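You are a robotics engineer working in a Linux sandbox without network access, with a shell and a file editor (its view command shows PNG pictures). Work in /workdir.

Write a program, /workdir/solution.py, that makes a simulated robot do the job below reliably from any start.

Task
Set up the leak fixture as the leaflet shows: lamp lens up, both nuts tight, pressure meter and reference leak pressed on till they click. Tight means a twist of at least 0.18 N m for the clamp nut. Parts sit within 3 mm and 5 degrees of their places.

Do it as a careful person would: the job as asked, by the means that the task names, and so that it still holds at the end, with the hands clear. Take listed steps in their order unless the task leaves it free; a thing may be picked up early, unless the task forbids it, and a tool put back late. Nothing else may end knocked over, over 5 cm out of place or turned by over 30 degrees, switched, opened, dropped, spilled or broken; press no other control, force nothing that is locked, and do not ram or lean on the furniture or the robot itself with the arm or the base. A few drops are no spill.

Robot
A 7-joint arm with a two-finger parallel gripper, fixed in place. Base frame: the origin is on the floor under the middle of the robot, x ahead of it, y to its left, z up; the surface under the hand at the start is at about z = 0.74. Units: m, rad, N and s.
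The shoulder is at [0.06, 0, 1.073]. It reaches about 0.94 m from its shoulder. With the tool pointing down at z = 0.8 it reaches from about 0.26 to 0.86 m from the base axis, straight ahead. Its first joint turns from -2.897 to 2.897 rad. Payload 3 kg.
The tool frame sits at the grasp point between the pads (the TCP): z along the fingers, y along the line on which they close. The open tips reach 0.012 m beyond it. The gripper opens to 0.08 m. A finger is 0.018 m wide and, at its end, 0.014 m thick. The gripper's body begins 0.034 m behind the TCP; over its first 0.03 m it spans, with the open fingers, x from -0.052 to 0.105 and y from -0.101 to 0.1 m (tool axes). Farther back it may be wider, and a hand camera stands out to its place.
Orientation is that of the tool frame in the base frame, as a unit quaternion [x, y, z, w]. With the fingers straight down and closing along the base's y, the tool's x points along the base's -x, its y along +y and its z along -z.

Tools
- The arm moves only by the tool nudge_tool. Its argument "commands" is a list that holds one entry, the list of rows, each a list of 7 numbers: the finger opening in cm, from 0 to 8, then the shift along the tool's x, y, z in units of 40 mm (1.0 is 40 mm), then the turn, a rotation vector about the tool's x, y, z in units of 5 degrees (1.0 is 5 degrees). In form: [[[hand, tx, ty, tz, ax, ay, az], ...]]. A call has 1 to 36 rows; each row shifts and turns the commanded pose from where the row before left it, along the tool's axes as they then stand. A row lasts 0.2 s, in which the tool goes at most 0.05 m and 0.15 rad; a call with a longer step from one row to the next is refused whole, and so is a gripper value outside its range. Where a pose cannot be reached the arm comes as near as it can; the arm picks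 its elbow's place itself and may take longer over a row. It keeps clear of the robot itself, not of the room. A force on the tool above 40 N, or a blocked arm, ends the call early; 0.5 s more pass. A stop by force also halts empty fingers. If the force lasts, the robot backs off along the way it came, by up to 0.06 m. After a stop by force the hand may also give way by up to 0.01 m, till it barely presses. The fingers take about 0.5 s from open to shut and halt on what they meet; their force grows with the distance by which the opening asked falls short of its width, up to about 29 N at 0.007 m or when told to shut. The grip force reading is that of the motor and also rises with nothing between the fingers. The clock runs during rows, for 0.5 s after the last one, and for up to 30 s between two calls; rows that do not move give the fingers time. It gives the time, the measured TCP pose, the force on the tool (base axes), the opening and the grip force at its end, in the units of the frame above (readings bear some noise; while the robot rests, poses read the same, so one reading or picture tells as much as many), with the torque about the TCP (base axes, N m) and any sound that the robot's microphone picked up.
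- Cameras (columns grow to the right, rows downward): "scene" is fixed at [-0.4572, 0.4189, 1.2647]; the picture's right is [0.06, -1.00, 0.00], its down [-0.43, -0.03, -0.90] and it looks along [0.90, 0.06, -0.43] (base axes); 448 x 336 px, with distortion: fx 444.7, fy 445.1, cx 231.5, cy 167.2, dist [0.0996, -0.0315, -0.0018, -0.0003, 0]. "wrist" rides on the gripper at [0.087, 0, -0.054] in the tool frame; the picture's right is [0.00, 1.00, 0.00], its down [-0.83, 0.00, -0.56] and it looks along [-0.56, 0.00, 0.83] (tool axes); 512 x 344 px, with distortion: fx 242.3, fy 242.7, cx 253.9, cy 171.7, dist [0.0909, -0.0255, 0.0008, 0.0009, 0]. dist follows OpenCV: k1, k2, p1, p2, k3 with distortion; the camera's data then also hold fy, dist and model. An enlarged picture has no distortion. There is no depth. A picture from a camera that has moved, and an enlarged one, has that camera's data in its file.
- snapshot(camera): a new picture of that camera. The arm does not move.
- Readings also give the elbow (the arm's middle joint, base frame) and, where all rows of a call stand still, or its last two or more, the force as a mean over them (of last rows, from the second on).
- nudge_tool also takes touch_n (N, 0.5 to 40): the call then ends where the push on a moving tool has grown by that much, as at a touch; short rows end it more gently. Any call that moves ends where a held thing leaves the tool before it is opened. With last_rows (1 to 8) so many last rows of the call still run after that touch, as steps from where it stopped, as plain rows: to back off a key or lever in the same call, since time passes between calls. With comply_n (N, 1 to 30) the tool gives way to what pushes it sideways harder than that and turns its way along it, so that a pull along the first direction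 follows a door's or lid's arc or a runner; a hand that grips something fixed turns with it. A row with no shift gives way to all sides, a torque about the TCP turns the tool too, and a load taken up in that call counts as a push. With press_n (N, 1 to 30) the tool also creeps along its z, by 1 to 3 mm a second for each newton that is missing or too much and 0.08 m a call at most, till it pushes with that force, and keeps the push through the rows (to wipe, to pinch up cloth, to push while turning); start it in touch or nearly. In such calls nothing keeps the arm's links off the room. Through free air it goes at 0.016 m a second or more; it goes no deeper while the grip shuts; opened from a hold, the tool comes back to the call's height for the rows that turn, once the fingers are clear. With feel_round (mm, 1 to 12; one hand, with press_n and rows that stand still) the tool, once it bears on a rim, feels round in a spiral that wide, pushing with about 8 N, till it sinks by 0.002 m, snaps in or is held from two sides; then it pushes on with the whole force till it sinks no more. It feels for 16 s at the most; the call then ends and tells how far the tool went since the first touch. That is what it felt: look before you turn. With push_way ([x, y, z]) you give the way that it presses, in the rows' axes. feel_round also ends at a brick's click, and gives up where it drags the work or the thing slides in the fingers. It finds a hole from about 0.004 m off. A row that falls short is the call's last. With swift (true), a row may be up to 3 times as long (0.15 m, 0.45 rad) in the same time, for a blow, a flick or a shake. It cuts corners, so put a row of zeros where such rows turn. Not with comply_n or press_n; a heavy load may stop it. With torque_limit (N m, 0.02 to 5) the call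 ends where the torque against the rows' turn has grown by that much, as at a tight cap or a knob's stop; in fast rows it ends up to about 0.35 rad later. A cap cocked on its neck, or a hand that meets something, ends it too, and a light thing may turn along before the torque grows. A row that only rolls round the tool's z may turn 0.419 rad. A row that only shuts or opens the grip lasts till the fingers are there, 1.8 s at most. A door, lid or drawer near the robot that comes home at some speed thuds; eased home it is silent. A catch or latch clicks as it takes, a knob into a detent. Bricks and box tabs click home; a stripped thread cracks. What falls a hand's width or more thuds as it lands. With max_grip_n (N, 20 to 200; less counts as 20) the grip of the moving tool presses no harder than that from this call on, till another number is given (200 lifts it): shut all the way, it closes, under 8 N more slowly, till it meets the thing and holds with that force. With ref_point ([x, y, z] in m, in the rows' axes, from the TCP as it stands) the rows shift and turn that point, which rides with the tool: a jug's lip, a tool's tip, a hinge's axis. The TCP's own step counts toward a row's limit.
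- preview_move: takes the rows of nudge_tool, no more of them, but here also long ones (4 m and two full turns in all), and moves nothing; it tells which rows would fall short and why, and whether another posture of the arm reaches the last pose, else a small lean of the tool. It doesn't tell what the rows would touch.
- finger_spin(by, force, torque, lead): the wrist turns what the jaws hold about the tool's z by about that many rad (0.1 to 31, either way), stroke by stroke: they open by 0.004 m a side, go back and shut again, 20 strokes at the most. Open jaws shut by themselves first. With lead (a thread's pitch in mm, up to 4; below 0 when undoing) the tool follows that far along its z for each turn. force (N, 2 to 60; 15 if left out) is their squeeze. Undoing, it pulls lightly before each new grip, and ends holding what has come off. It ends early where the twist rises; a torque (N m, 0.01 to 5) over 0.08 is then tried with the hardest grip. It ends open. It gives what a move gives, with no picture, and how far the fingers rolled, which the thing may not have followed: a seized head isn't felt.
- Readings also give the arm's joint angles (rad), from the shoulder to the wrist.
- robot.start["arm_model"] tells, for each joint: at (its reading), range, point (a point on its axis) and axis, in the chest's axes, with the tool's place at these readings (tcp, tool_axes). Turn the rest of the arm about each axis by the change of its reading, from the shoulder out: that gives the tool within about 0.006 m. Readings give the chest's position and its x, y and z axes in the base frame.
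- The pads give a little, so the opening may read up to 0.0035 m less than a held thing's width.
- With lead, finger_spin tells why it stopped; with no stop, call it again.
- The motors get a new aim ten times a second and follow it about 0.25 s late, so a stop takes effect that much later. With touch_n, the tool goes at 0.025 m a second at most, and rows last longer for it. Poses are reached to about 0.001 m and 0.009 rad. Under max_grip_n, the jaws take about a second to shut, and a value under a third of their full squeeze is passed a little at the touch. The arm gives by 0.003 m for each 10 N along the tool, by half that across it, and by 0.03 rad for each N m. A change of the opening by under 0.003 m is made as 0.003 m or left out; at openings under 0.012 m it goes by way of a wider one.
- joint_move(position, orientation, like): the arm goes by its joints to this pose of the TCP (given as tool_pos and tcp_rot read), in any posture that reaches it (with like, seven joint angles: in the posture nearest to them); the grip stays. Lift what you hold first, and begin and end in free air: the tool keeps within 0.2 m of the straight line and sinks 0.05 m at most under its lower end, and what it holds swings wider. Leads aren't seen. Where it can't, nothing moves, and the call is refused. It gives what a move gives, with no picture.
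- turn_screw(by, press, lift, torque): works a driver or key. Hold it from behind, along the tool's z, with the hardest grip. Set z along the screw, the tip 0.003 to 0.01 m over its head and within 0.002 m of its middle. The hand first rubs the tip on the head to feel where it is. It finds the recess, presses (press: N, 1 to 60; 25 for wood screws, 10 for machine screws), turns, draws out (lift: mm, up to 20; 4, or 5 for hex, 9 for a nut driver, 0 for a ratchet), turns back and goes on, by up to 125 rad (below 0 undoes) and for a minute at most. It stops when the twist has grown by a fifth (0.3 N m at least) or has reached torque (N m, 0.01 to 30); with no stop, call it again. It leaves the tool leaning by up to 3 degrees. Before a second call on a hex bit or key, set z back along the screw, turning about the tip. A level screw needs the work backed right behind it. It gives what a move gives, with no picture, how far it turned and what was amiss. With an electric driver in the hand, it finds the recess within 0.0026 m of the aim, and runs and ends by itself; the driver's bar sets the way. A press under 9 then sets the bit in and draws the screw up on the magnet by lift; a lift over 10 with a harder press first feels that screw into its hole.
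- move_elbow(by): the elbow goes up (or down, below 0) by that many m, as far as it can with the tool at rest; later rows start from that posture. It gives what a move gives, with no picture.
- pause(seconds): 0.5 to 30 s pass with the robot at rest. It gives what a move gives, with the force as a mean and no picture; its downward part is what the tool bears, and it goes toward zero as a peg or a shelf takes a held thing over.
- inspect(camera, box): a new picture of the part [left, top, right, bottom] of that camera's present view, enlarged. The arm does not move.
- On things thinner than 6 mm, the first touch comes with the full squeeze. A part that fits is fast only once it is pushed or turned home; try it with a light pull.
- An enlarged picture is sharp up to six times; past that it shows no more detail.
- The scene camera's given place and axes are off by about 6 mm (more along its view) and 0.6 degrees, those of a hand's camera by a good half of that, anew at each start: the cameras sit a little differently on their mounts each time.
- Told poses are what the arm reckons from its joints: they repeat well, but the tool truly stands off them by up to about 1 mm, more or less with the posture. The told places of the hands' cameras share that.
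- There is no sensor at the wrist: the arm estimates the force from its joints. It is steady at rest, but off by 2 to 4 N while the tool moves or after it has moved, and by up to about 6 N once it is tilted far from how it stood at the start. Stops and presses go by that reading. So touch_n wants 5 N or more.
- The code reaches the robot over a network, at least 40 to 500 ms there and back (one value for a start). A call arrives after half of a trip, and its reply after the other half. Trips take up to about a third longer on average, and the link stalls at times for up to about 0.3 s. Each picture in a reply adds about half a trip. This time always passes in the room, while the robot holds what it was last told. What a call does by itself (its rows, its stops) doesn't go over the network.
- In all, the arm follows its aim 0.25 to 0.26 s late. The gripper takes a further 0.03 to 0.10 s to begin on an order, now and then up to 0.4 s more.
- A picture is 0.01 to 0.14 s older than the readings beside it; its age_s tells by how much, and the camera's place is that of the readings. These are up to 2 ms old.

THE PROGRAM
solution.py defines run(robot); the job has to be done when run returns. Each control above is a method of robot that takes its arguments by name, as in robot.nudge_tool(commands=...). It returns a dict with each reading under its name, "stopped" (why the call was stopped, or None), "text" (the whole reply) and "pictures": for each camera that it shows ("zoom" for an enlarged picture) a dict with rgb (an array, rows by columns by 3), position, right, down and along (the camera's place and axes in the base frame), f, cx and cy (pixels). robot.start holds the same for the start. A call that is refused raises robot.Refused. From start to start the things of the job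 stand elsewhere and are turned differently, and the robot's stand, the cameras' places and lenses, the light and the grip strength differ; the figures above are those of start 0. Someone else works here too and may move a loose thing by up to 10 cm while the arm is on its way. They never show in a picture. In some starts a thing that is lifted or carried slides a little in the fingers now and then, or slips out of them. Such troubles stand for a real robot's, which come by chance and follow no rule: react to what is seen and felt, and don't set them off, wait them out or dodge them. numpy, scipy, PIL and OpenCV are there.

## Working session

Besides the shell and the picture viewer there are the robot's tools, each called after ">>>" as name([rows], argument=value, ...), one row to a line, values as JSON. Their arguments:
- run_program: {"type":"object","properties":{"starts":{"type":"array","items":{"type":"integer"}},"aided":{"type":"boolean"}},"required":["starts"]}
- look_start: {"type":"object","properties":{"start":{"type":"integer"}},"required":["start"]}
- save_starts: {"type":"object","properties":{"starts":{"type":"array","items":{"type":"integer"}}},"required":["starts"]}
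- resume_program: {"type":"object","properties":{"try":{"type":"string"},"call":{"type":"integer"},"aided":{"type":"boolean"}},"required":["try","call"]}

Start 0 reads:
clock: 0.0
tool_pos: [0.1768, 0.5112, 1.0837]
tcp_rot: [0.0, 1.0, 0.001, 0.0]
force: [0.0, 0.0, 0.0]
torque: [0.0, 0.0, 0.0]
opening: 0.08
grip_force: 0.1
joint angles: [1.344, -0.079, 0.002, 2.129, 0.0, 1.089, 1.347]
elbow: [0.073, 0.056, 1.395]
chest position: [0.0001, 0.0001, 1.073]
chest axes: [[1.0, 0.0, 0.0], [0.0, 1.0, 0.0], [0.0, 0.0, 1.0]]
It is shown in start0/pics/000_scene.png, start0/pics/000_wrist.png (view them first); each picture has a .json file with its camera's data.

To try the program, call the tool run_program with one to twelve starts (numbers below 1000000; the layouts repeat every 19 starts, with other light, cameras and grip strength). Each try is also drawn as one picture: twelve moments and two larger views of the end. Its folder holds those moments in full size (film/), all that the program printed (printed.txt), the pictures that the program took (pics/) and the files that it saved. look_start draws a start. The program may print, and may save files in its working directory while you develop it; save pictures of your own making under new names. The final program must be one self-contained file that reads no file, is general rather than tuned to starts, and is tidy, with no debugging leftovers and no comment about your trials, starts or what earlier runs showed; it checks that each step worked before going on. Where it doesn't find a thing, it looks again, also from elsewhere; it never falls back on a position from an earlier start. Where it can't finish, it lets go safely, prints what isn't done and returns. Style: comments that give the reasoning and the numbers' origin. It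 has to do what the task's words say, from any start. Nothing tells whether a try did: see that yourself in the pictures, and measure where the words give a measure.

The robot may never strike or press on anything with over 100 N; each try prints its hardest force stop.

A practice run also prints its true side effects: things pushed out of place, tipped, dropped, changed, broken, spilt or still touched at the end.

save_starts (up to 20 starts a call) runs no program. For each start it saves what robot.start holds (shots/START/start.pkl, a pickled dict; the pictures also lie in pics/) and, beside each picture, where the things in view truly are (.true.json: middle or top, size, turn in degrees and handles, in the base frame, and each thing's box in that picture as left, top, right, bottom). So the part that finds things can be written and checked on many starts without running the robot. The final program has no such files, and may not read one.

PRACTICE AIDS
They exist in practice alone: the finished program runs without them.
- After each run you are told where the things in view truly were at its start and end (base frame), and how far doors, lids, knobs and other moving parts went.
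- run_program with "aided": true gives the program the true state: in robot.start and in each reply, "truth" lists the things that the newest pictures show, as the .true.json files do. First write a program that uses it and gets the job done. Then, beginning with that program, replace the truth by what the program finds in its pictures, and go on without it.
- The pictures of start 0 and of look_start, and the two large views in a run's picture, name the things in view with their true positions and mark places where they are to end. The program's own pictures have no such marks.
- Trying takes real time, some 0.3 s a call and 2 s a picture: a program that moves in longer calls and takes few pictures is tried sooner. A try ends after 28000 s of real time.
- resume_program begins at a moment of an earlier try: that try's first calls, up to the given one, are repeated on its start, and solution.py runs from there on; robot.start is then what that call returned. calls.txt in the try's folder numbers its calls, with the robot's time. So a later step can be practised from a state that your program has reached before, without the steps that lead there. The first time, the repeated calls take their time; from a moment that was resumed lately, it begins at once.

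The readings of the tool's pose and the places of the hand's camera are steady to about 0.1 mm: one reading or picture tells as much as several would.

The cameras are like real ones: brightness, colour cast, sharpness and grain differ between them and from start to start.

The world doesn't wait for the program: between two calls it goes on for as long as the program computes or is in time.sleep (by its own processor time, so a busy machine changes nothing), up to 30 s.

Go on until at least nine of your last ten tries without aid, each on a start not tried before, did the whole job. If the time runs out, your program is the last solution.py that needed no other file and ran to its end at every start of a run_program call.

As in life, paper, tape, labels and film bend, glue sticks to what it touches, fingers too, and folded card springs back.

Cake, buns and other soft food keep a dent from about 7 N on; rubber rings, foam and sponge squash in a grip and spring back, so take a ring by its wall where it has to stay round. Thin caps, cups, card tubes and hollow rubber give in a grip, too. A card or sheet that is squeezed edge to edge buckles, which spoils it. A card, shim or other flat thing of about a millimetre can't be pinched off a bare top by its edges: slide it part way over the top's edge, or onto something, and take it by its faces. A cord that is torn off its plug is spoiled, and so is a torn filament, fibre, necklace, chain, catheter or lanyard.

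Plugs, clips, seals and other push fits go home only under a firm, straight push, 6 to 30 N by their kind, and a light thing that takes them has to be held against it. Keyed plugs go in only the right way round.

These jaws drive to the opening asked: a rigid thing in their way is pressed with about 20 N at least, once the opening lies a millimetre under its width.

```bash
cd /workdir; ls -laR . | head -50; cat start0/pics/*.json; nproc; free -g; python3 -V; pip list 2>/dev/null
```

```text
.:
total 16
drwxr-xr-x  4 agent agent 4096 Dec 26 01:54 .
drwxr-xr-x 22 root  root  4096 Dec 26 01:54 ..
drwxr-xr-x  2 agent agent 4096 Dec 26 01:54 pics
drwxr-xr-x  3 agent agent 4096 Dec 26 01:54 start0

./pics:
total 8
drwxr-xr-x 2 agent agent 4096 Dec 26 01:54 .
drwxr-xr-x 4 agent agent 4096 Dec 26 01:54 ..

./start0:
total 12
drwxr-xr-x 3 agent agent 4096 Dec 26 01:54 .
drwxr-xr-x 4 agent agent 4096 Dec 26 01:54 ..
drwxr-xr-x 2 agent agent 4096 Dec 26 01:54 pics

./start0/pics:
total 488
drwxr-xr-x 2 agent agent   4096 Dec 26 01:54 .
drwxr-xr-x 3 agent agent   4096 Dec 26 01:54 ..
-rw-r--r-- 1 agent agent    279 Jan  1  1970 000_scene.json
-rw-r--r-- 1 agent agent 208764 Jan  1  1970 000_scene.png
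-rw-r--r-- 1 agent agent    273 Jan  1  1970 000_wrist.json
-rw-r--r-- 1 agent agent 270668 Jan  1  1970 000_wrist.png
{"position": [-0.4572, 0.4189, 1.2647], "right": [0.0624, -0.9981, 0.0], "down": [-0.4285, -0.0268, -0.9032], "along": [0.9014, 0.0563, -0.4293], "f": 444.7, "cx": 231.5, "cy": 167.2, "fy": 445.1, "dist": [0.0996, -0.0315, -0.0018, -0.0003, 0], "model": "radial", "age_s": 0.045}{"position": [0.0905, 0.5112, 1.1368], "right": [0.0009, 1.0, 0.0025], "down": [0.8269, -0.0022, 0.5622], "along": [0.5622, 0.0016, -0.8269], "f": 242.3, "cx": 253.9, "cy": 171.7, "fy": 242.7, "dist": [0.0909, -0.0255, 0.0008, 0.0009, 0], "model": "radial", "age_s": 0.035}2
               total        used        free      shared  buff/cache   available
Mem:               3           0           3           0           0           3
Swap:              0           0           0
Python 3.13.15
```

View /workdir/start0/pics/000_scene.png

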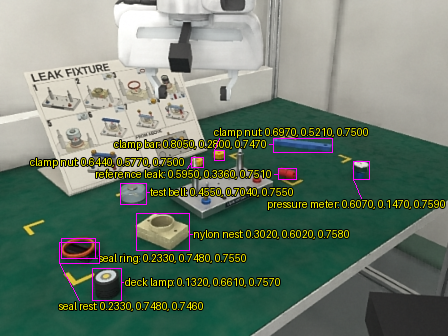

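View /workdir/start0/pics/000_wrist.png

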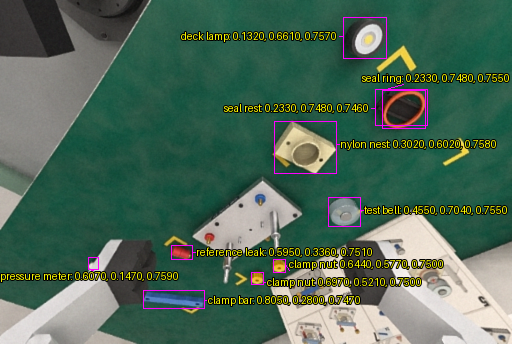

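>>> save_starts(starts=[0,1,2,3,4,5,6,7,8,9,10,11,12,13,14,15,16,17,18])

```text
shots/0: start.pkl, pics/000_scene.true.json, pics/000_wrist.true.json
shots/1: start.pkl, pics/000_scene.true.json, pics/000_wrist.true.json
shots/2: start.pkl, pics/000_scene.true.json, pics/000_wrist.true.json
shots/3: start.pkl, pics/000_scene.true.json, pics/000_wrist.true.json
shots/4: start.pkl, pics/000_scene.true.json, pics/000_wrist.true.json
shots/5: start.pkl, pics/000_scene.true.json, pics/000_wrist.true.json
shots/6: start.pkl, pics/000_scene.true.json, pics/000_wrist.true.json
shots/7: start.pkl, pics/000_scene.true.json, pics/000_wrist.true.json
shots/8: start.pkl, pics/000_scene.true.json, pics/000_wrist.true.json
shots/9: start.pkl, pics/000_scene.true.json, pics/000_wrist.true.json
shots/10: start.pkl, pics/000_scene.true.json, pics/000_wrist.true.json
shots/11: start.pkl, pics/000_scene.true.json, pics/000_wrist.true.json
shots/12: start.pkl, pics/000_scene.true.json, pics/000_wrist.true.json
shots/13: start.pkl, pics/000_scene.true.json, pics/000_wrist.true.json
shots/14: start.pkl, pics/000_scene.true.json, pics/000_wrist.true.json
shots/15: start.pkl, pics/000_scene.true.json, pics/000_wrist.true.json
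shots/16: start.pkl, pics/000_scene.true.json, pics/000_wrist.true.json
shots/17: start.pkl, pics/000_scene.true.json, pics/000_wrist.true.json
shots/18: start.pkl, pics/000_scene.true.json, pics/000_wrist.true.json
```

```bash
cd /workdir; ls -R shots | head -30; python3 -c "
import cv2, numpy, scipy, PIL; print(cv2.__version__, numpy.__version__, scipy.__version__, PIL.__version__)
import importlib
for m in ['matplotlib','torch','sklearn','numba','skimage','mujoco']:
    try: importlib.import_module(m); print(m,'ok')
    except Exception as e: print(m,'no')
"; which gcc g++ cc
```

```text
shots:
0
1
10
11
12
13
14
15
16
17
18
2
3
4
5
6
7
8
9

shots/0:
pics
start.pkl

shots/0/pics:
000_scene.json
000_scene.png
000_scene.true.json
000_wrist.json
4.12.0 2.3.5 1.16.1 12.3.0
matplotlib no
torch no
sklearn no
numba no
skimage no
mujoco okwhich: no gcc in (/usr/local/sbin:/usr/local/bin:/usr/sbin:/usr/bin:/sbin:/bin)
which: no g++ in (/usr/local/sbin:/usr/local/bin:/usr/sbin:/usr/bin:/sbin:/bin)
which: no cc in (/usr/local/sbin:/usr/local/bin:/usr/sbin:/usr/bin:/sbin:/bin)
```

```bash
cd /workdir; cat shots/0/pics/000_scene.true.json; echo; cat shots/0/pics/000_wrist.true.json; echo; python3 -c "
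import pickle
d=pickle.load(open('shots/0/start.pkl','rb'))
for k,v in d.items():
    if k=='pictures':
        for c,p in v.items(): print(c,{a:(b if a!='rgb' else b.shape) for a,b in p.items()})
    else: print(k,':',v)
"
```

```text
{"time_s": 0.0, "things": [{"name": "nylon nest", "centre": [0.302, 0.602, 0.758], "size": [0.088, 0.058, 0.037], "yaw": 61.0, "tilt": 0, "foot_top_z": [0.74, 0.777], "box": [136, 213, 189, 250]}, {"name": "seal ring", "centre": [0.233, 0.748, 0.755], "size": [0.059, 0.059, 0.005], "yaw": 157.0, "tilt": 0, "foot_top_z": [0.753, 0.758], "box": [61, 238, 95, 258]}, {"name": "deck lamp", "centre": [0.132, 0.661, 0.757], "size": [0.042, 0.042, 0.034], "yaw": 36.0, "tilt": 0, "foot_top_z": [0.74, 0.774], "box": [92, 268, 121, 300]}, {"name": "test bell", "centre": [0.455, 0.704, 0.755], "size": [0.058, 0.058, 0.03], "yaw": -133.0, "tilt": 0, "foot_top_z": [0.74, 0.77], "box": [120, 183, 146, 204]}, {"name": "clamp bar", "centre": [0.805, 0.28, 0.747], "size": [0.172, 0.024, 0.014], "yaw": 77.0, "tilt": 0, "foot_top_z": [0.74, 0.754], "box": [273, 138, 332, 152]}, {"name": "pressure meter", "centre": [0.607, 0.147, 0.759], "size": [0.038, 0.038, 0.039], "yaw": 138.0, "tilt": 0, "foot_top_z": [0.74, 0.779], "box": [353, 161, 369, 179]}, {"name": "reference leak", "centre": [0.595, 0.336, 0.751], "size": [0.022, 0.022, 0.044], "yaw": 59.0, "tilt": 91, "foot_top_z": [0.739, 0.762], "box": [278, 168, 296, 179]}, {"name": "clamp nut", "centre": [0.644, 0.577, 0.75], "size": [0.032, 0.032, 0.02], "yaw": 132.0, "tilt": 0, "foot_top_z": [0.74, 0.76], "box": [191, 157, 203, 167]}, {"name": "clamp nut", "centre": [0.697, 0.521, 0.75], "size": [0.032, 0.032, 0.02], "yaw": -71.0, "tilt": 0, "foot_top_z": [0.74, 0.76], "box": [214, 150, 224, 160]}, {"name":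 "seal rest", "centre": [0.233, 0.748, 0.746], "size": [0.07, 0.03, 0.013], "yaw": 67.0, "tilt": 0, "foot_top_z": [0.74, 0.753], "box": [59, 242, 99, 263]}]}
{"time_s": 0.0, "things": [{"name": "nylon nest", "centre": [0.302, 0.602, 0.758], "size": [0.088, 0.058, 0.037], "yaw": 61.0, "tilt": 0, "foot_top_z": [0.74, 0.777], "box": [274, 121, 336, 173]}, {"name": "seal ring", "centre": [0.233, 0.748, 0.755], "size": [0.059, 0.059, 0.005], "yaw": 157.0, "tilt": 0, "foot_top_z": [0.753, 0.758], "box": [382, 90, 425, 128]}, {"name": "deck lamp", "centre": [0.132, 0.661, 0.757], "size": [0.042, 0.042, 0.034], "yaw": 36.0, "tilt": 0, "foot_top_z": [0.74, 0.774], "box": [343, 17, 386, 58]}, {"name": "test bell", "centre": [0.455, 0.704, 0.755], "size": [0.058, 0.058, 0.03], "yaw": -133.0, "tilt": 0, "foot_top_z": [0.74, 0.77], "box": [328, 197, 360, 226]}, {"name": "clamp bar", "centre": [0.805, 0.28, 0.747], "size": [0.172, 0.024, 0.014], "yaw": 77.0, "tilt": 0, "foot_top_z": [0.74, 0.754], "box": [143, 290, 204, 308]}, {"name": "pressure meter", "centre": [0.607, 0.147, 0.759], "size": [0.038, 0.038, 0.039], "yaw": 138.0, "tilt": 0, "foot_top_z": [0.74, 0.779], "box": [88, 257, 98, 269]}, {"name": "reference leak", "centre": [0.595, 0.336, 0.751], "size": [0.022, 0.022, 0.044], "yaw": 59.0, "tilt": 91, "foot_top_z": [0.739, 0.762], "box": [171, 245, 192, 259]}, {"name": "clamp nut", "centre": [0.644, 0.577, 0.75], "size": [0.032, 0.032, 0.02], "yaw": 132.0, "tilt": 0, "foot_top_z": [0.74, 0.76], "box": [273, 259, 285, 272]}, {"name": "clamp nut", "centre": [0.697, 0.521, 0.75], "size": [0.032, 0.032, 0.02], "yaw": -71.0, "tilt": 0, "foot_top_z": [0.74, 0.76], "box": [251, 272, 263, 284]}, {"name": "seal rest", "centre": [0.233, 0.748, 0.746], "size": [0.07, 0.03, 0.013], "yaw":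 67.0, "tilt": 0, "foot_top_z": [0.74, 0.753], "box": [375, 89, 427, 125]}]}
stopped : None
text : clock: 0.0
tool_pos: [0.1768, 0.5112, 1.0837]
tcp_rot: [0.0, 1.0, 0.001, 0.0]
force: [0.0, 0.0, 0.0]
torque: [0.0, 0.0, 0.0]
opening: 0.08
grip_force: 0.1
joint angles: [1.344, -0.079, 0.002, 2.129, 0.0, 1.089, 1.347]
elbow: [0.073, 0.056, 1.395]
chest position: [0.0001, 0.0001, 1.073]
chest axes: [[1.0, 0.0, 0.0], [0.0, 1.0, 0.0], [0.0, 0.0, 1.0]]
clock : 0.0
tool_pos : [0.1768, 0.5112, 1.0837]
tcp_rot : [0.0, 1.0, 0.001, 0.0]
force : [0.0, 0.0, 0.0]
torque : [0.0, 0.0, 0.0]
opening : 0.08
grip_force : 0.1
joint angles : [1.344, -0.079, 0.002, 2.129, 0.0, 1.089, 1.347]
elbow : [0.073, 0.056, 1.395]
chest position : [0.0001, 0.0001, 1.073]
chest axes : [[1.0, 0.0, 0.0], [0.0, 1.0, 0.0], [0.0, 0.0, 1.0]]
scene {'position': array([-0.4572,  0.4189,  1.2647]), 'right': array([ 0.0624, -0.9981,  0.    ]), 'down': array([-0.4285, -0.0268, -0.9032]), 'along': array([ 0.9014,  0.0563, -0.4293]), 'f': 444.7, 'cx': 231.5, 'cy': 167.2, 'fy': 445.1, 'dist': array([ 0.0996, -0.0315, -0.0018, -0.0003,  0.    ]), 'model': 'radial', 'age_s': 0.045, 'rgb': (336, 448, 3)}
wrist {'position': array([0.0905, 0.5112, 1.1368]), 'right': array([9.0e-04, 1.0e+00, 2.5e-03]), 'down': array([ 0.8269, -0.0022,  0.5622]), 'along': array([ 0.5622,  0.0016, -0.8269]), 'f': 242.3, 'cx': 253.9, 'cy': 171.7, 'fy': 242.7, 'dist': array([ 0.0909, -0.0255,  0.0008,  0.0009,  0.    ]), 'model': 'radial', 'age_s': 0.035, 'rgb': (344, 512, 3)}
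arm_model : {'at': [1.34408, -0.07906, 0.00192, 2.12948, 0.0, 1.08996, 1.34652], 'range': [[-2.86234, 2.86234], [-1.72788, 1.72788], [-2.86234, 2.86234], [0.10472, 3.03687], [-2.86234, 2.86234], [-0.57596, 3.12414], [-3.64774, 2.07694]], 'point': [[0.06, 0.0, 0.0], [0.06, 0.0, 0.0], [0.0544, -0.0243, 0.315], [0.0727, 0.0558, 0.3215], [0.1572, 0.425, 0.2175], [0.1572, 0.425, 0.2175], [0.1769, 0.511, 0.1106]], 'axis': [[0.0, 0.0, 1.0], [-0.9744, 0.2248, 0.0], [-0.0178, -0.077, 0.9969], [-0.9748, 0.223, -0.0001], [0.1979, 0.8648, -0.4615], [-0.9748, 0.223, -0.0001], [0.0004, 0.0012, -1.0]], 'slides': [False, False, False, False, False, False, False], 'tcp': [0.1769, 0.5111, 0.0106], 'tool_axes': [[-1.0, 0.0007, -0.0004], [0.0007, 1.0, 0.0012], [0.0004, 0.0012, -1.0]]}
```

```bash
cd /workdir; mkdir -p tmp; python3 -c "
import pickle,cv2,numpy as np
S=[];W=[]
for i in range(19):
    d=pickle.load(open(f'shots/{i}/start.pkl','rb'))
    S.append(d['pictures']['scene']['rgb'][...,::-1].copy());W.append(d['pictures']['wrist']['rgb'][...,::-1].copy())
    print(i,d['tool_pos'],d['tcp_rot'],d['pictures']['scene']['position'],S[-1].shape,W[-1].shape)
S.append(S[0]*0);W.append(W[0]*0)
cv2.imwrite('tmp/S.png',np.vstack([np.hstack(S[i*4:i*4+4]) for i in range(5)]))
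cv2.imwrite('tmp/W.png',np.vstack([np.hstack(W[i*4:i*4+4]) for i in range(5)]))
"
```

```text
0 [0.1768, 0.5112, 1.0837] [0.0, 1.0, 0.001, 0.0] [-0.4572  0.4189  1.2647] (336, 448, 3) (344, 512, 3)
1 [0.5467, 0.0104, 1.0613] [0.001, 1.0, 0.0, -0.001] [-0.1081  0.9327  1.3095] (336, 448, 3) (344, 512, 3)
2 [0.1209, 0.4392, 1.0756] [0.0, 1.0, 0.001, 0.0] [-0.3416  0.7945  1.1716] (336, 448, 3) (344, 512, 3)
3 [0.3459, 0.4399, 1.0344] [0.0, 1.0, 0.0, 0.0] [ 0.4763 -0.5824  1.1812] (336, 448, 3) (344, 512, 3)
4 [0.4744, 0.1015, 1.0453] [0.0, 1.0, 0.0, 0.001] [ 0.4564 -0.5559  1.2012] (336, 448, 3) (344, 512, 3)
5 [0.369, 0.313, 1.0671] [0.001, 1.0, 0.0, 0.0] [-0.5222  0.8664  1.1642] (336, 448, 3) (344, 512, 3)
6 [0.5339, -0.0167, 1.0267] [0.0, 1.0, 0.0, 0.0] [-0.2988  0.9388  1.24  ] (336, 448, 3) (344, 512, 3)
7 [0.4238, 0.2151, 1.1035] [0.0, 1.0, 0.0, 0.0] [-0.4704  0.8341  1.3339] (336, 448, 3) (344, 512, 3)
8 [0.1785, 0.5084, 1.1106] [-0.001, 1.0, 0.0, 0.0] [-0.2326  0.781   1.1155] (336, 448, 3) (344, 512, 3)
9 [0.2655, 0.4272, 1.0809] [0.0, 1.0, 0.0, 0.0] [-0.4786  0.5699  1.1105] (336, 448, 3) (344, 512, 3)
10 [0.5451, -0.0584, 1.1183] [0.0, 1.0, 0.0, -0.001] [-0.2906  0.327   1.31  ] (336, 448, 3) (344, 512, 3)
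11 [0.3903, 0.2882, 1.0395] [0.0, 1.0, 0.0, 0.0] [-0.5853  0.8657  1.1226] (336, 448, 3) (344, 512, 3)
12 [0.4009, 0.3138, 1.1319] [-0.003, 1.0, -0.002, 0.002] [-0.5113  1.1959  1.3088] (336, 448, 3) (344, 512, 3)
13 [0.3125, 0.4645, 1.0912] [0.0, 1.0, 0.0, 0.0] [ 0.6259 -0.5682  1.1615] (336, 448, 3) (344, 512, 3)
14 [0.4384, 0.1752, 1.0805] [0.0, 1.0, 0.0, 0.0] [-0.2822  0.803   1.2631] (336, 448, 3) (344, 512, 3)
15 [0.4264, 0.185, 1.0351] [0.0, 1.0, 0.0, 0.0] [ 0.805  -0.3935  1.2344] (336, 448, 3) (344, 512, 3)
16 [0.4782, 0.0805, 1.1113] [0.0, 1.0, 0.0, 0.0] [ 0.5936 -0.4862  1.2097] (336, 448, 3) (344, 512, 3)
17 [0.372, 0.168, 1.118] [0.0, 1.0, 0.0, -0.001] [-0.3137  0.8145  1.2693] (336, 448, 3) (344, 512, 3)
18 [0.4703, -0.119, 1.044] [0.0, 1.0, 0.0, -0.001] [-0.4615  0.4647  1.0861] (336, 448, 3) (344, 512, 3)
```

View /workdir/tmp/S.png

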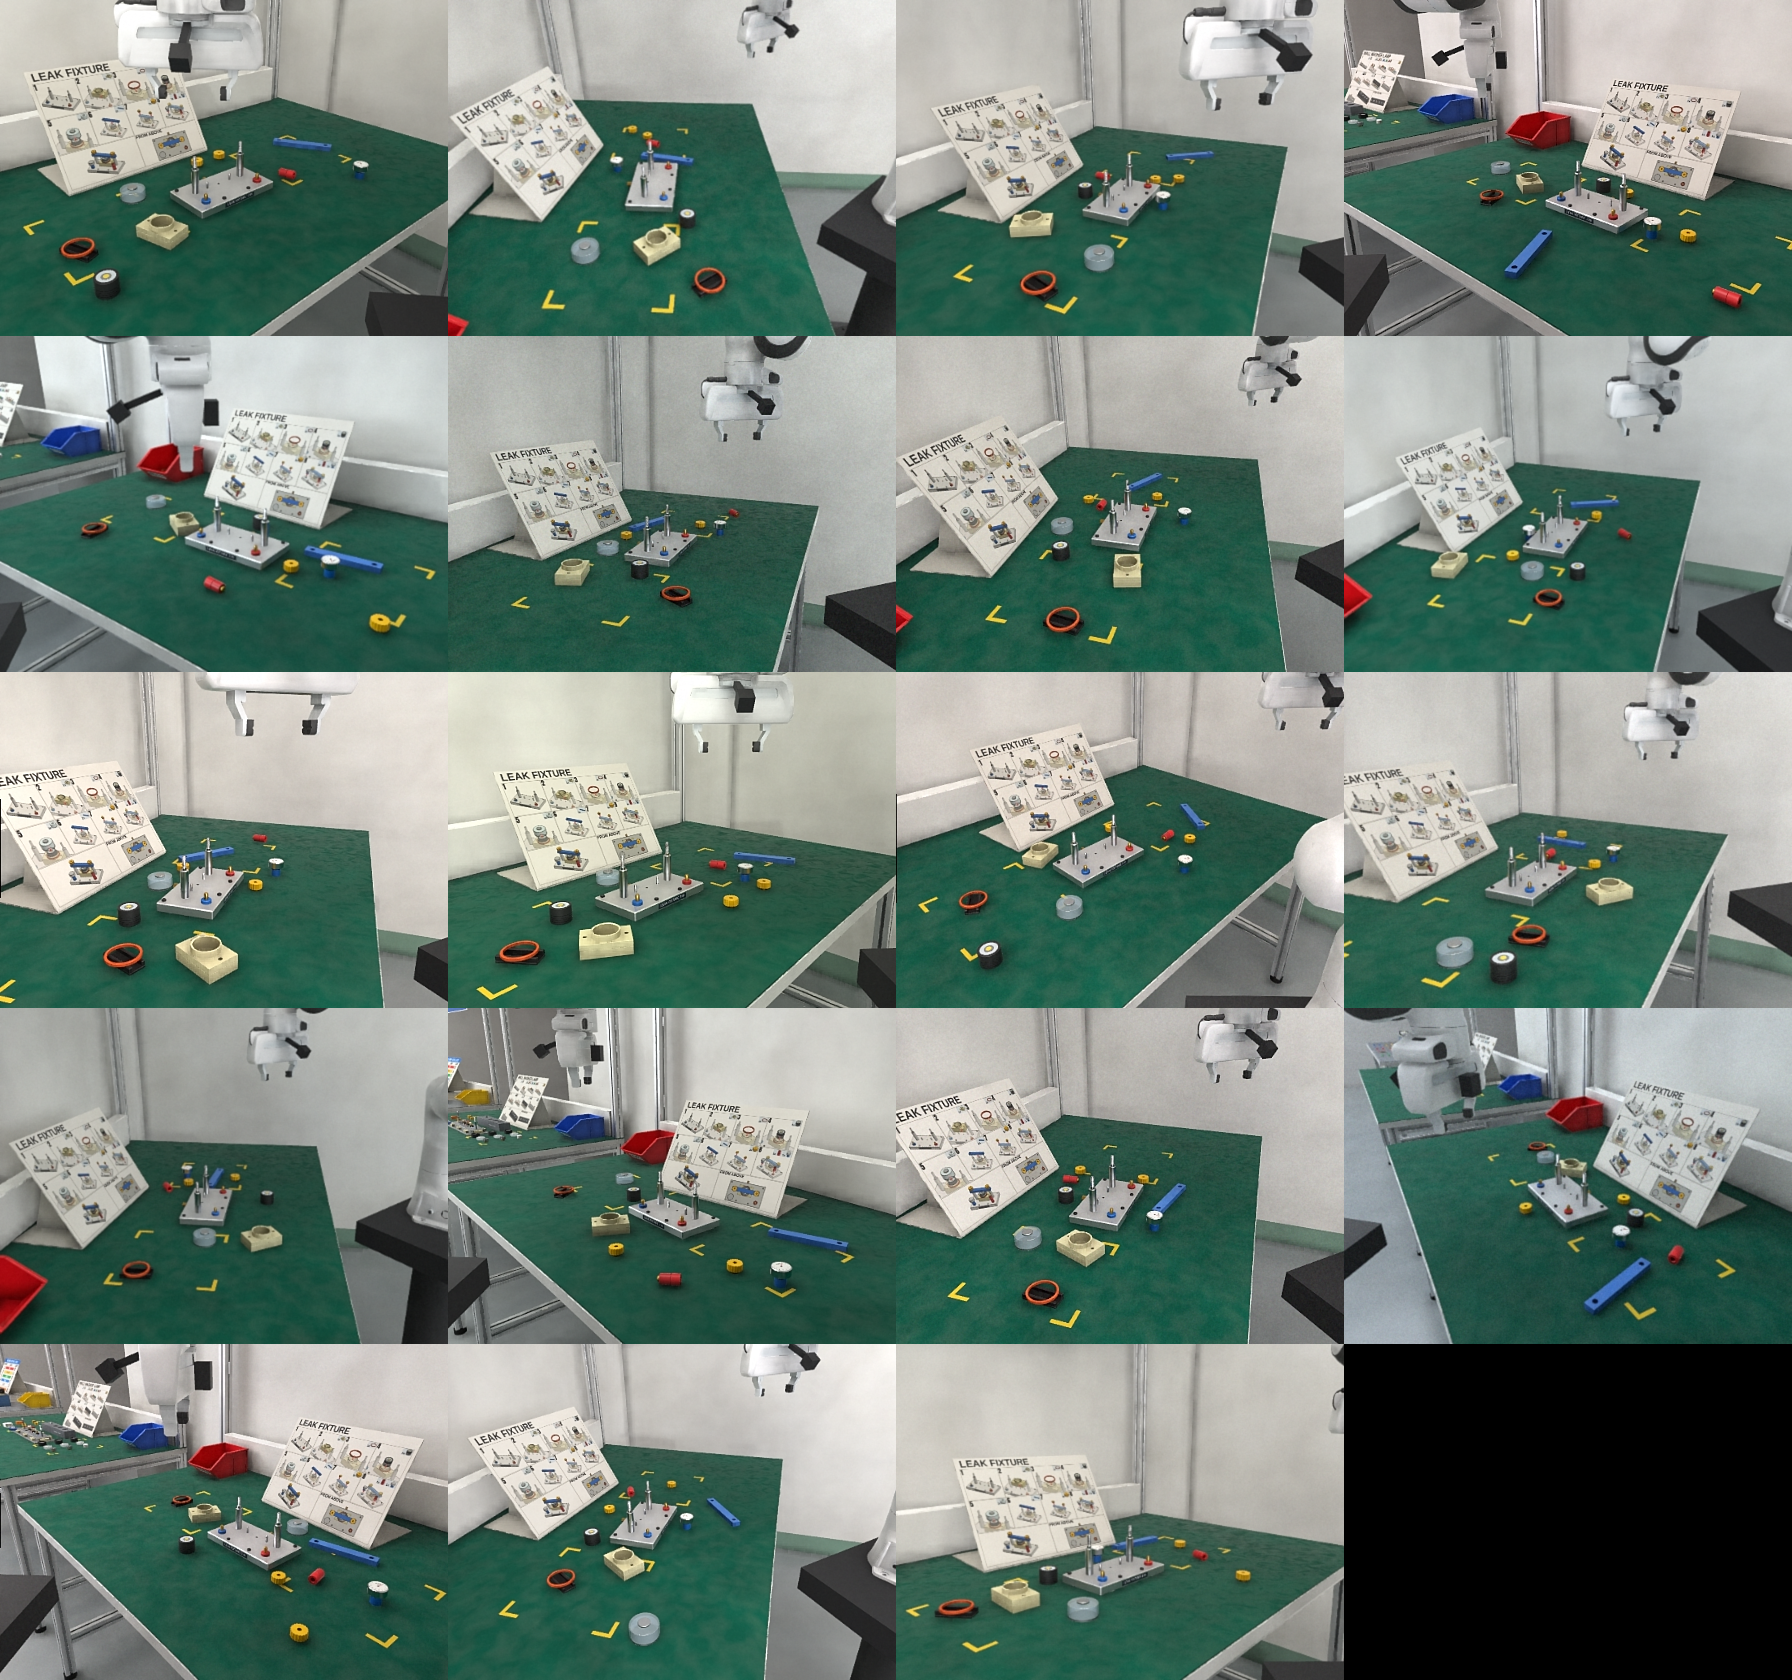

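View /workdir/tmp/W.png

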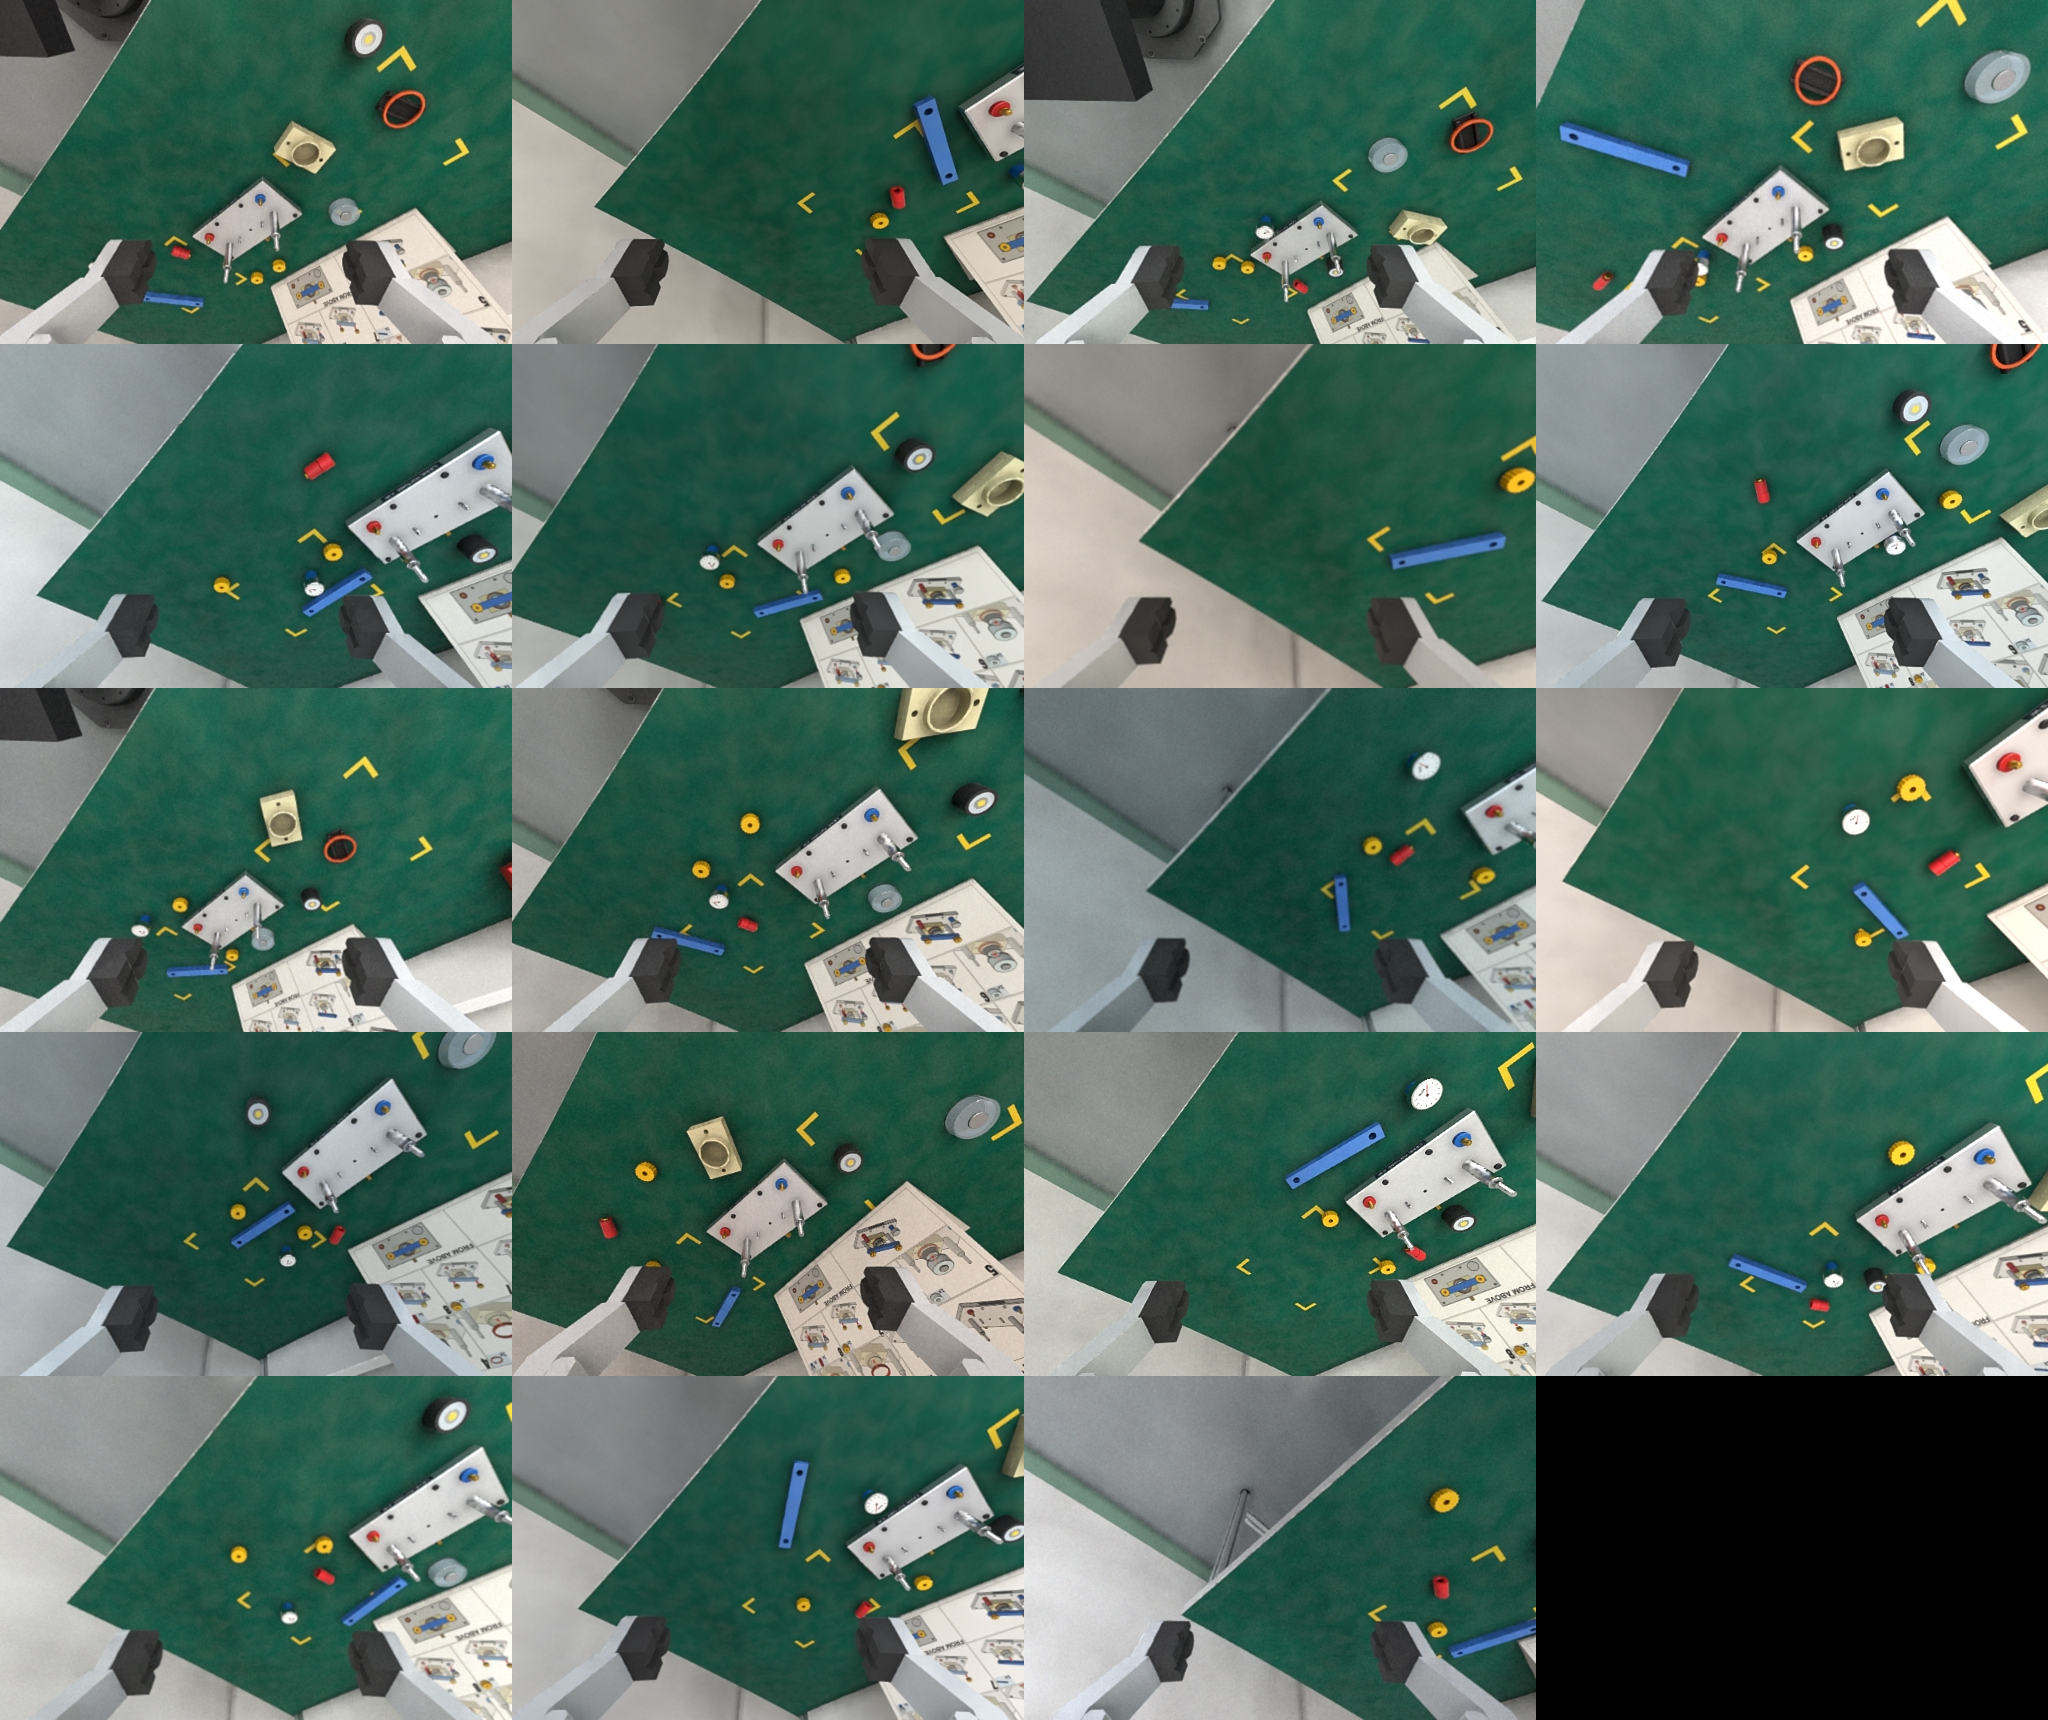

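```bash
cd /workdir; python3 -c "
import json,numpy as np
for i in range(19):
    T={}
    for c in ['scene','wrist']:
        for t in json.load(open(f'shots/{i}/pics/000_{c}.true.json'))['things']:
            T[(t['name'],tuple(t['centre']))]=t
    print(i,' | '.join(f\"{k[0].split()[-1]} {k[1][0]:.2f},{k[1][1]:.2f} r{np.hypot(*k[1][:2]):.2f} t{t['tilt']}\" for k,t in sorted(T.items())))
sz={}
for i in range(19):
    for t in json.load(open(f'shots/{i}/pics/000_scene.true.json'))['things']:
        sz.setdefault(t['name'],set()).add((tuple(t['size']),tuple(t['foot_top_z'])))
for k,v in sz.items(): print(k,v)
"
cat > solution.py <<'EOF'
import numpy as np, pickle
def run(robot):
    print([a for a in dir(robot) if not a.startswith('_')])
    print(robot.start.get('truth'))
    for box in [(20,55,210,200),(25,60,100,125),(70,60,145,125),(115,55,190,120),(35,105,110,170),(90,100,165,165),(135,90,210,155),(70,130,145,195),(135,120,210,185),(165,135,285,225)]:
        r=robot.inspect(camera='scene',box=list(box))
    print(r['text'])
    print({k:(v if k!='rgb' else v.shape) for k,v in r['pictures']['zoom'].items()})
EOF
```

```text
0 bar 0.81,0.28 r0.85 t0 | nut 0.64,0.58 r0.86 t0 | nut 0.70,0.52 r0.87 t0 | lamp 0.13,0.66 r0.67 t0 | nest 0.30,0.60 r0.67 t0 | meter 0.61,0.15 r0.62 t0 | leak 0.59,0.34 r0.68 t91 | rest 0.23,0.75 r0.78 t0 | ring 0.23,0.75 r0.78 t0 | bell 0.46,0.70 r0.84 t0
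1 bar 0.66,0.29 r0.72 t0 | nut 0.83,0.24 r0.87 t0 | nut 0.91,0.25 r0.95 t0 | lamp 0.38,0.46 r0.60 t0 | nest 0.36,0.57 r0.68 t0 | meter 0.71,0.45 r0.84 t0 | leak 0.77,0.26 r0.82 t91 | ring 0.21,0.56 r0.60 t0 | bell 0.46,0.70 r0.83 t0
2 bar 0.76,0.15 r0.77 t0 | nut 0.57,0.29 r0.64 t0 | nut 0.58,0.36 r0.69 t0 | lamp 0.57,0.58 r0.82 t0 | nest 0.44,0.74 r0.86 t0 | meter 0.43,0.41 r0.59 t0 | leak 0.67,0.50 r0.84 t91 | ring 0.22,0.76 r0.79 t0 | bell 0.26,0.63 r0.68 t0
3 bar 0.45,0.19 r0.49 t0 | nut 0.69,0.47 r0.84 t0 | nut 0.78,0.23 r0.81 t0 | lamp 0.64,0.52 r0.83 t0 | nest 0.43,0.56 r0.71 t0 | meter 0.71,0.25 r0.75 t0 | leak 0.78,0.02 r0.78 t91 | rest 0.34,0.48 r0.59 t0 | ring 0.34,0.48 r0.59 t0 | bell 0.34,0.70 r0.78 t0
4 bar 0.82,0.28 r0.87 t0 | nut 0.70,0.25 r0.74 t0 | nut 0.79,0.04 r0.79 t0 | lamp 0.68,0.50 r0.84 t0 | nest 0.48,0.52 r0.71 t0 | meter 0.78,0.22 r0.81 t0 | leak 0.53,0.20 r0.57 t91 | ring 0.25,0.53 r0.58 t0 | bell 0.40,0.71 r0.82 t0
5 bar 0.80,0.37 r0.89 t0 | nut 0.70,0.48 r0.85 t0 | nut 0.71,0.23 r0.75 t0 | lamp 0.42,0.54 r0.69 t0 | nest 0.48,0.69 r0.84 t0 | meter 0.63,0.21 r0.66 t0 | leak 0.79,0.06 r0.79 t91 | rest 0.27,0.52 r0.58 t0 | ring 0.27,0.52 r0.58 t0 | bell 0.61,0.57 r0.83 t0
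6 bar 0.74,0.28 r0.79 t0 | nut 0.61,0.32 r0.68 t0 | nut 0.70,0.52 r0.87 t0 | lamp 0.45,0.70 r0.83 t0 | nest 0.30,0.60 r0.67 t0 | meter 0.44,0.34 r0.55 t0 | leak 0.64,0.50 r0.81 t91 | ring 0.23,0.78 r0.81 t0 | bell 0.57,0.65 r0.87 t0
7 bar 0.82,0.12 r0.83 t0 | nut 0.57,0.51 r0.77 t0 | nut 0.72,0.17 r0.74 t0 | lamp 0.41,0.40 r0.57 t0 | nest 0.60,0.68 r0.90 t0 | meter 0.67,0.43 r0.80 t0 | leak 0.55,0.16 r0.57 t91 | ring 0.34,0.51 r0.61 t0 | bell 0.47,0.49 r0.68 t0
8 bar 0.76,0.35 r0.84 t0 | nut 0.50,0.34 r0.60 t0 | nut 0.68,0.45 r0.82 t0 | lamp 0.47,0.64 r0.80 t0 | nest 0.28,0.56 r0.63 t0 | meter 0.55,0.25 r0.61 t0 | leak 0.83,0.13 r0.84 t91 | rest 0.34,0.68 r0.76 t0 | ring 0.34,0.68 r0.76 t0 | bell 0.62,0.54 r0.82 t0
9 bar 0.68,0.24 r0.72 t0 | nut 0.36,0.40 r0.54 t0 | nut 0.46,0.30 r0.55 t0 | lamp 0.32,0.75 r0.81 t0 | nest 0.20,0.65 r0.68 t0 | meter 0.52,0.33 r0.61 t0 | leak 0.62,0.38 r0.73 t91 | ring 0.18,0.78 r0.80 t0 | bell 0.53,0.67 r0.86 t0
10 bar 0.87,0.09 r0.88 t0 | nut 0.70,0.12 r0.72 t0 | nut 0.78,0.36 r0.86 t0 | lamp 0.25,0.58 r0.63 t0 | nest 0.62,0.55 r0.83 t0 | meter 0.55,0.16 r0.58 t0 | leak 0.73,0.19 r0.75 t91 | ring 0.42,0.67 r0.79 t0 | bell 0.39,0.45 r0.59 t0
11 bar 0.67,0.47 r0.81 t0 | nut 0.42,0.45 r0.62 t0 | nut 0.74,0.44 r0.86 t0 | lamp -0.00,0.77 r0.77 t0 | nest 0.23,0.49 r0.54 t0 | meter 0.46,0.38 r0.59 t0 | leak 0.54,0.54 r0.77 t91 | ring 0.09,0.71 r0.72 t0 | bell 0.08,0.84 r0.84 t0
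12 bar 0.67,0.34 r0.75 t0 | nut 0.63,0.28 r0.69 t0 | nut 0.69,0.44 r0.81 t0 | lamp 0.42,0.32 r0.53 t0 | nest 0.24,0.51 r0.56 t0 | meter 0.75,0.40 r0.85 t0 | leak 0.70,0.51 r0.87 t91 | ring 0.30,0.83 r0.88 t0 | bell 0.33,0.62 r0.70 t0
13 bar 0.85,0.35 r0.92 t0 | nut 0.43,0.25 r0.50 t0 | nut 0.68,0.20 r0.71 t0 | lamp 0.40,0.60 r0.72 t0 | nest 0.39,0.38 r0.54 t0 | meter 0.76,0.15 r0.78 t0 | leak 0.56,0.14 r0.57 t91 | rest 0.18,0.63 r0.66 t0 | ring 0.18,0.63 r0.66 t0 | bell 0.34,0.77 r0.84 t0
14 bar 0.52,0.27 r0.58 t0 | nut 0.64,0.28 r0.70 t0 | nut 0.78,0.42 r0.89 t0 | lamp 0.64,0.52 r0.82 t0 | nest 0.41,0.56 r0.69 t0 | meter 0.42,0.37 r0.56 t0 | leak 0.73,0.47 r0.87 t91 | ring 0.30,0.68 r0.74 t0 | bell 0.49,0.66 r0.82 t0
15 bar 0.75,0.14 r0.77 t0 | nut 0.48,0.35 r0.59 t0 | nut 0.72,0.45 r0.85 t0 | lamp 0.76,0.36 r0.84 t0 | nest 0.53,0.60 r0.80 t0 | meter 0.74,0.27 r0.78 t0 | leak 0.85,0.26 r0.89 t91 | ring 0.36,0.76 r0.84 t0 | bell 0.42,0.67 r0.79 t0
16 bar 0.83,0.36 r0.90 t0 | nut 0.66,0.22 r0.69 t0 | nut 0.68,0.05 r0.68 t0 | lamp 0.43,0.35 r0.56 t0 | nest 0.46,0.56 r0.72 t0 | meter 0.85,0.17 r0.86 t0 | leak 0.74,0.24 r0.78 t91 | ring 0.37,0.67 r0.76 t0 | bell 0.73,0.48 r0.87 t0
17 bar 0.48,0.22 r0.53 t0 | nut 0.66,0.52 r0.85 t0 | nut 0.74,0.26 r0.79 t0 | lamp 0.52,0.62 r0.81 t0 | nest 0.37,0.59 r0.70 t0 | meter 0.46,0.36 r0.59 t0 | leak 0.76,0.41 r0.86 t91 | ring 0.39,0.73 r0.83 t0 | bell 0.16,0.63 r0.65 t0
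18 bar 0.86,0.35 r0.93 t0 | nut 0.53,0.13 r0.54 t0 | nut 0.83,0.22 r0.85 t0 | lamp 0.53,0.58 r0.79 t0 | nest 0.41,0.63 r0.75 t0 | meter 0.69,0.47 r0.84 t0 | leak 0.71,0.19 r0.73 t91 | ring 0.36,0.73 r0.81 t0 | bell 0.34,0.49 r0.60 t0
nylon nest {((0.088, 0.058, 0.037), (0.74, 0.777))}
seal ring {((0.059, 0.059, 0.005), (0.753, 0.758))}
deck lamp {((0.042, 0.042, 0.034), (0.74, 0.774))}
test bell {((0.058, 0.058, 0.03), (0.74, 0.77))}
clamp bar {((0.172, 0.024, 0.014), (0.74, 0.754))}
pressure meter {((0.038, 0.038, 0.039), (0.74, 0.779))}
reference leak {((0.022, 0.022, 0.044), (0.739, 0.762))}
clamp nut {((0.032, 0.032, 0.02), (0.74, 0.76))}
seal rest {((0.07, 0.03, 0.013), (0.74, 0.753))}
```

>>> run_program(starts=[9], aided=true)

```text
start 9: the program ran to its end; ended at 1 s after 10 calls; force stops 0; side effects: none; picture: runs/002_start9/film.png
truly, at the start (base frame, m): nylon nest middle [0.2, 0.648, 0.758], turned -83.0 degrees; seal ring middle [0.18, 0.784, 0.755], turned 167.0 degrees; deck lamp middle [0.321, 0.746, 0.757], turned 149.0 degrees; test bell middle [0.533, 0.671, 0.755], turned -103.0 degrees; clamp bar middle [0.679, 0.237, 0.747], turned -116.0 degrees; pressure meter middle [0.518, 0.33, 0.759], turned 40.0 degrees; reference leak middle [0.618, 0.383, 0.751], turned 59.0 degrees; clamp nut middle [0.457, 0.299, 0.75], turned 175.0 degrees; clamp nut middle [0.36, 0.398, 0.75], turned -97.0 degrees
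truly, at the end (base frame, m): nylon nest middle [0.2, 0.648, 0.758], turned -83.0 degrees; seal ring middle [0.18, 0.784, 0.755], turned 167.0 degrees; deck lamp middle [0.321, 0.746, 0.757], turned 149.0 degrees; test bell middle [0.533, 0.671, 0.755], turned -103.0 degrees; clamp bar middle [0.679, 0.237, 0.747], turned -116.0 degrees; pressure meter middle [0.518, 0.33, 0.759], turned 40.0 degrees; reference leak middle [0.618, 0.383, 0.751], turned 59.0 degrees; clamp nut middle [0.457, 0.299, 0.75], turned 175.0 degrees; clamp nut middle [0.36, 0.398, 0.75], turned -97.0 degrees
['Refused', 'start']
[{'name': 'nylon nest', 'centre': [0.2, 0.648, 0.758], 'size': [0.088, 0.058, 0.037], 'yaw': -83.0, 'tilt': 0, 'foot_top_z': [0.74, 0.777]}, {'name': 'seal ring', 'centre': [0.18, 0.784, 0.755], 'size': [0.059, 0.059, 0.005], 'yaw': 167.0, 'tilt': 0, 'foot_top_z': [0.753, 0.758]}, {'name': 'deck lamp', 'centre': [0.321, 0.746, 0.757], 'size': [0.042, 0.042, 0.034], 'yaw': 149.0, 'tilt': 0, 'foot_top_z': [0.74, 0.774]}, {'name': 'test bell', 'centre': [0.533, 0.671, 0.755], 'size': [0.058, 0.058, 0.03], 'yaw': -103.0, 'tilt': 0, 'foot_top_z': [0.74, 0.77]}, {'name': 'clamp bar', 'centre': [0.679, 0.237, 0.747], 'size': [0.172, 0.024, 0.014], 'yaw': -116.0, 'tilt': 0, 'foot_top_z': [0.74, 0.754]}, {'name': 'pressure meter', 'centre': [0.518, 0.33, 0.759], 'size': [0.038, 0.038, 0.039], 'yaw': 40.0, 'tilt': 0, 'foot_top_z': [0.74, 0.779]}, {'name': 'reference leak', 'centre': [0.618, 0.383, 0.751], 'size': [0.022, 0.022, 0.044], 'yaw': 59.0, 'tilt': 91, 'foot_top_z': [0.739, 0.762]}, {'name': 'clamp nut', 'centre': [0.457, 0.299, 0.75], 'size': [0.032, 0.032, 0.02], 'yaw': 175.0, 'tilt': 0, 'foot_top_z': [0.74, 0.76]}, {'name': 'clamp nut', 'centre': [0.36, 0.398, 0.75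], 'size': [0.032, 0.032, 0.02], 'yaw': -97.0, 'tilt': 0, 'foot_top_z': [0.74, 0.76]}]
3.70 times; it has an f, cx and cy of its own
{'position': array([-0.4786,  0.5699,  1.1105]), 'right': array([-0.0893, -0.996 ,  0.    ]), 'down': array([-0.2498,  0.0224, -0.968 ]), 'along': array([ 0.9642, -0.0864, -0.2508]), 'f': 1580.0, 'cx': 247.9, 'cy': 118.9, 'age_s': 0.038, 'rgb': (333, 448, 3)}
```

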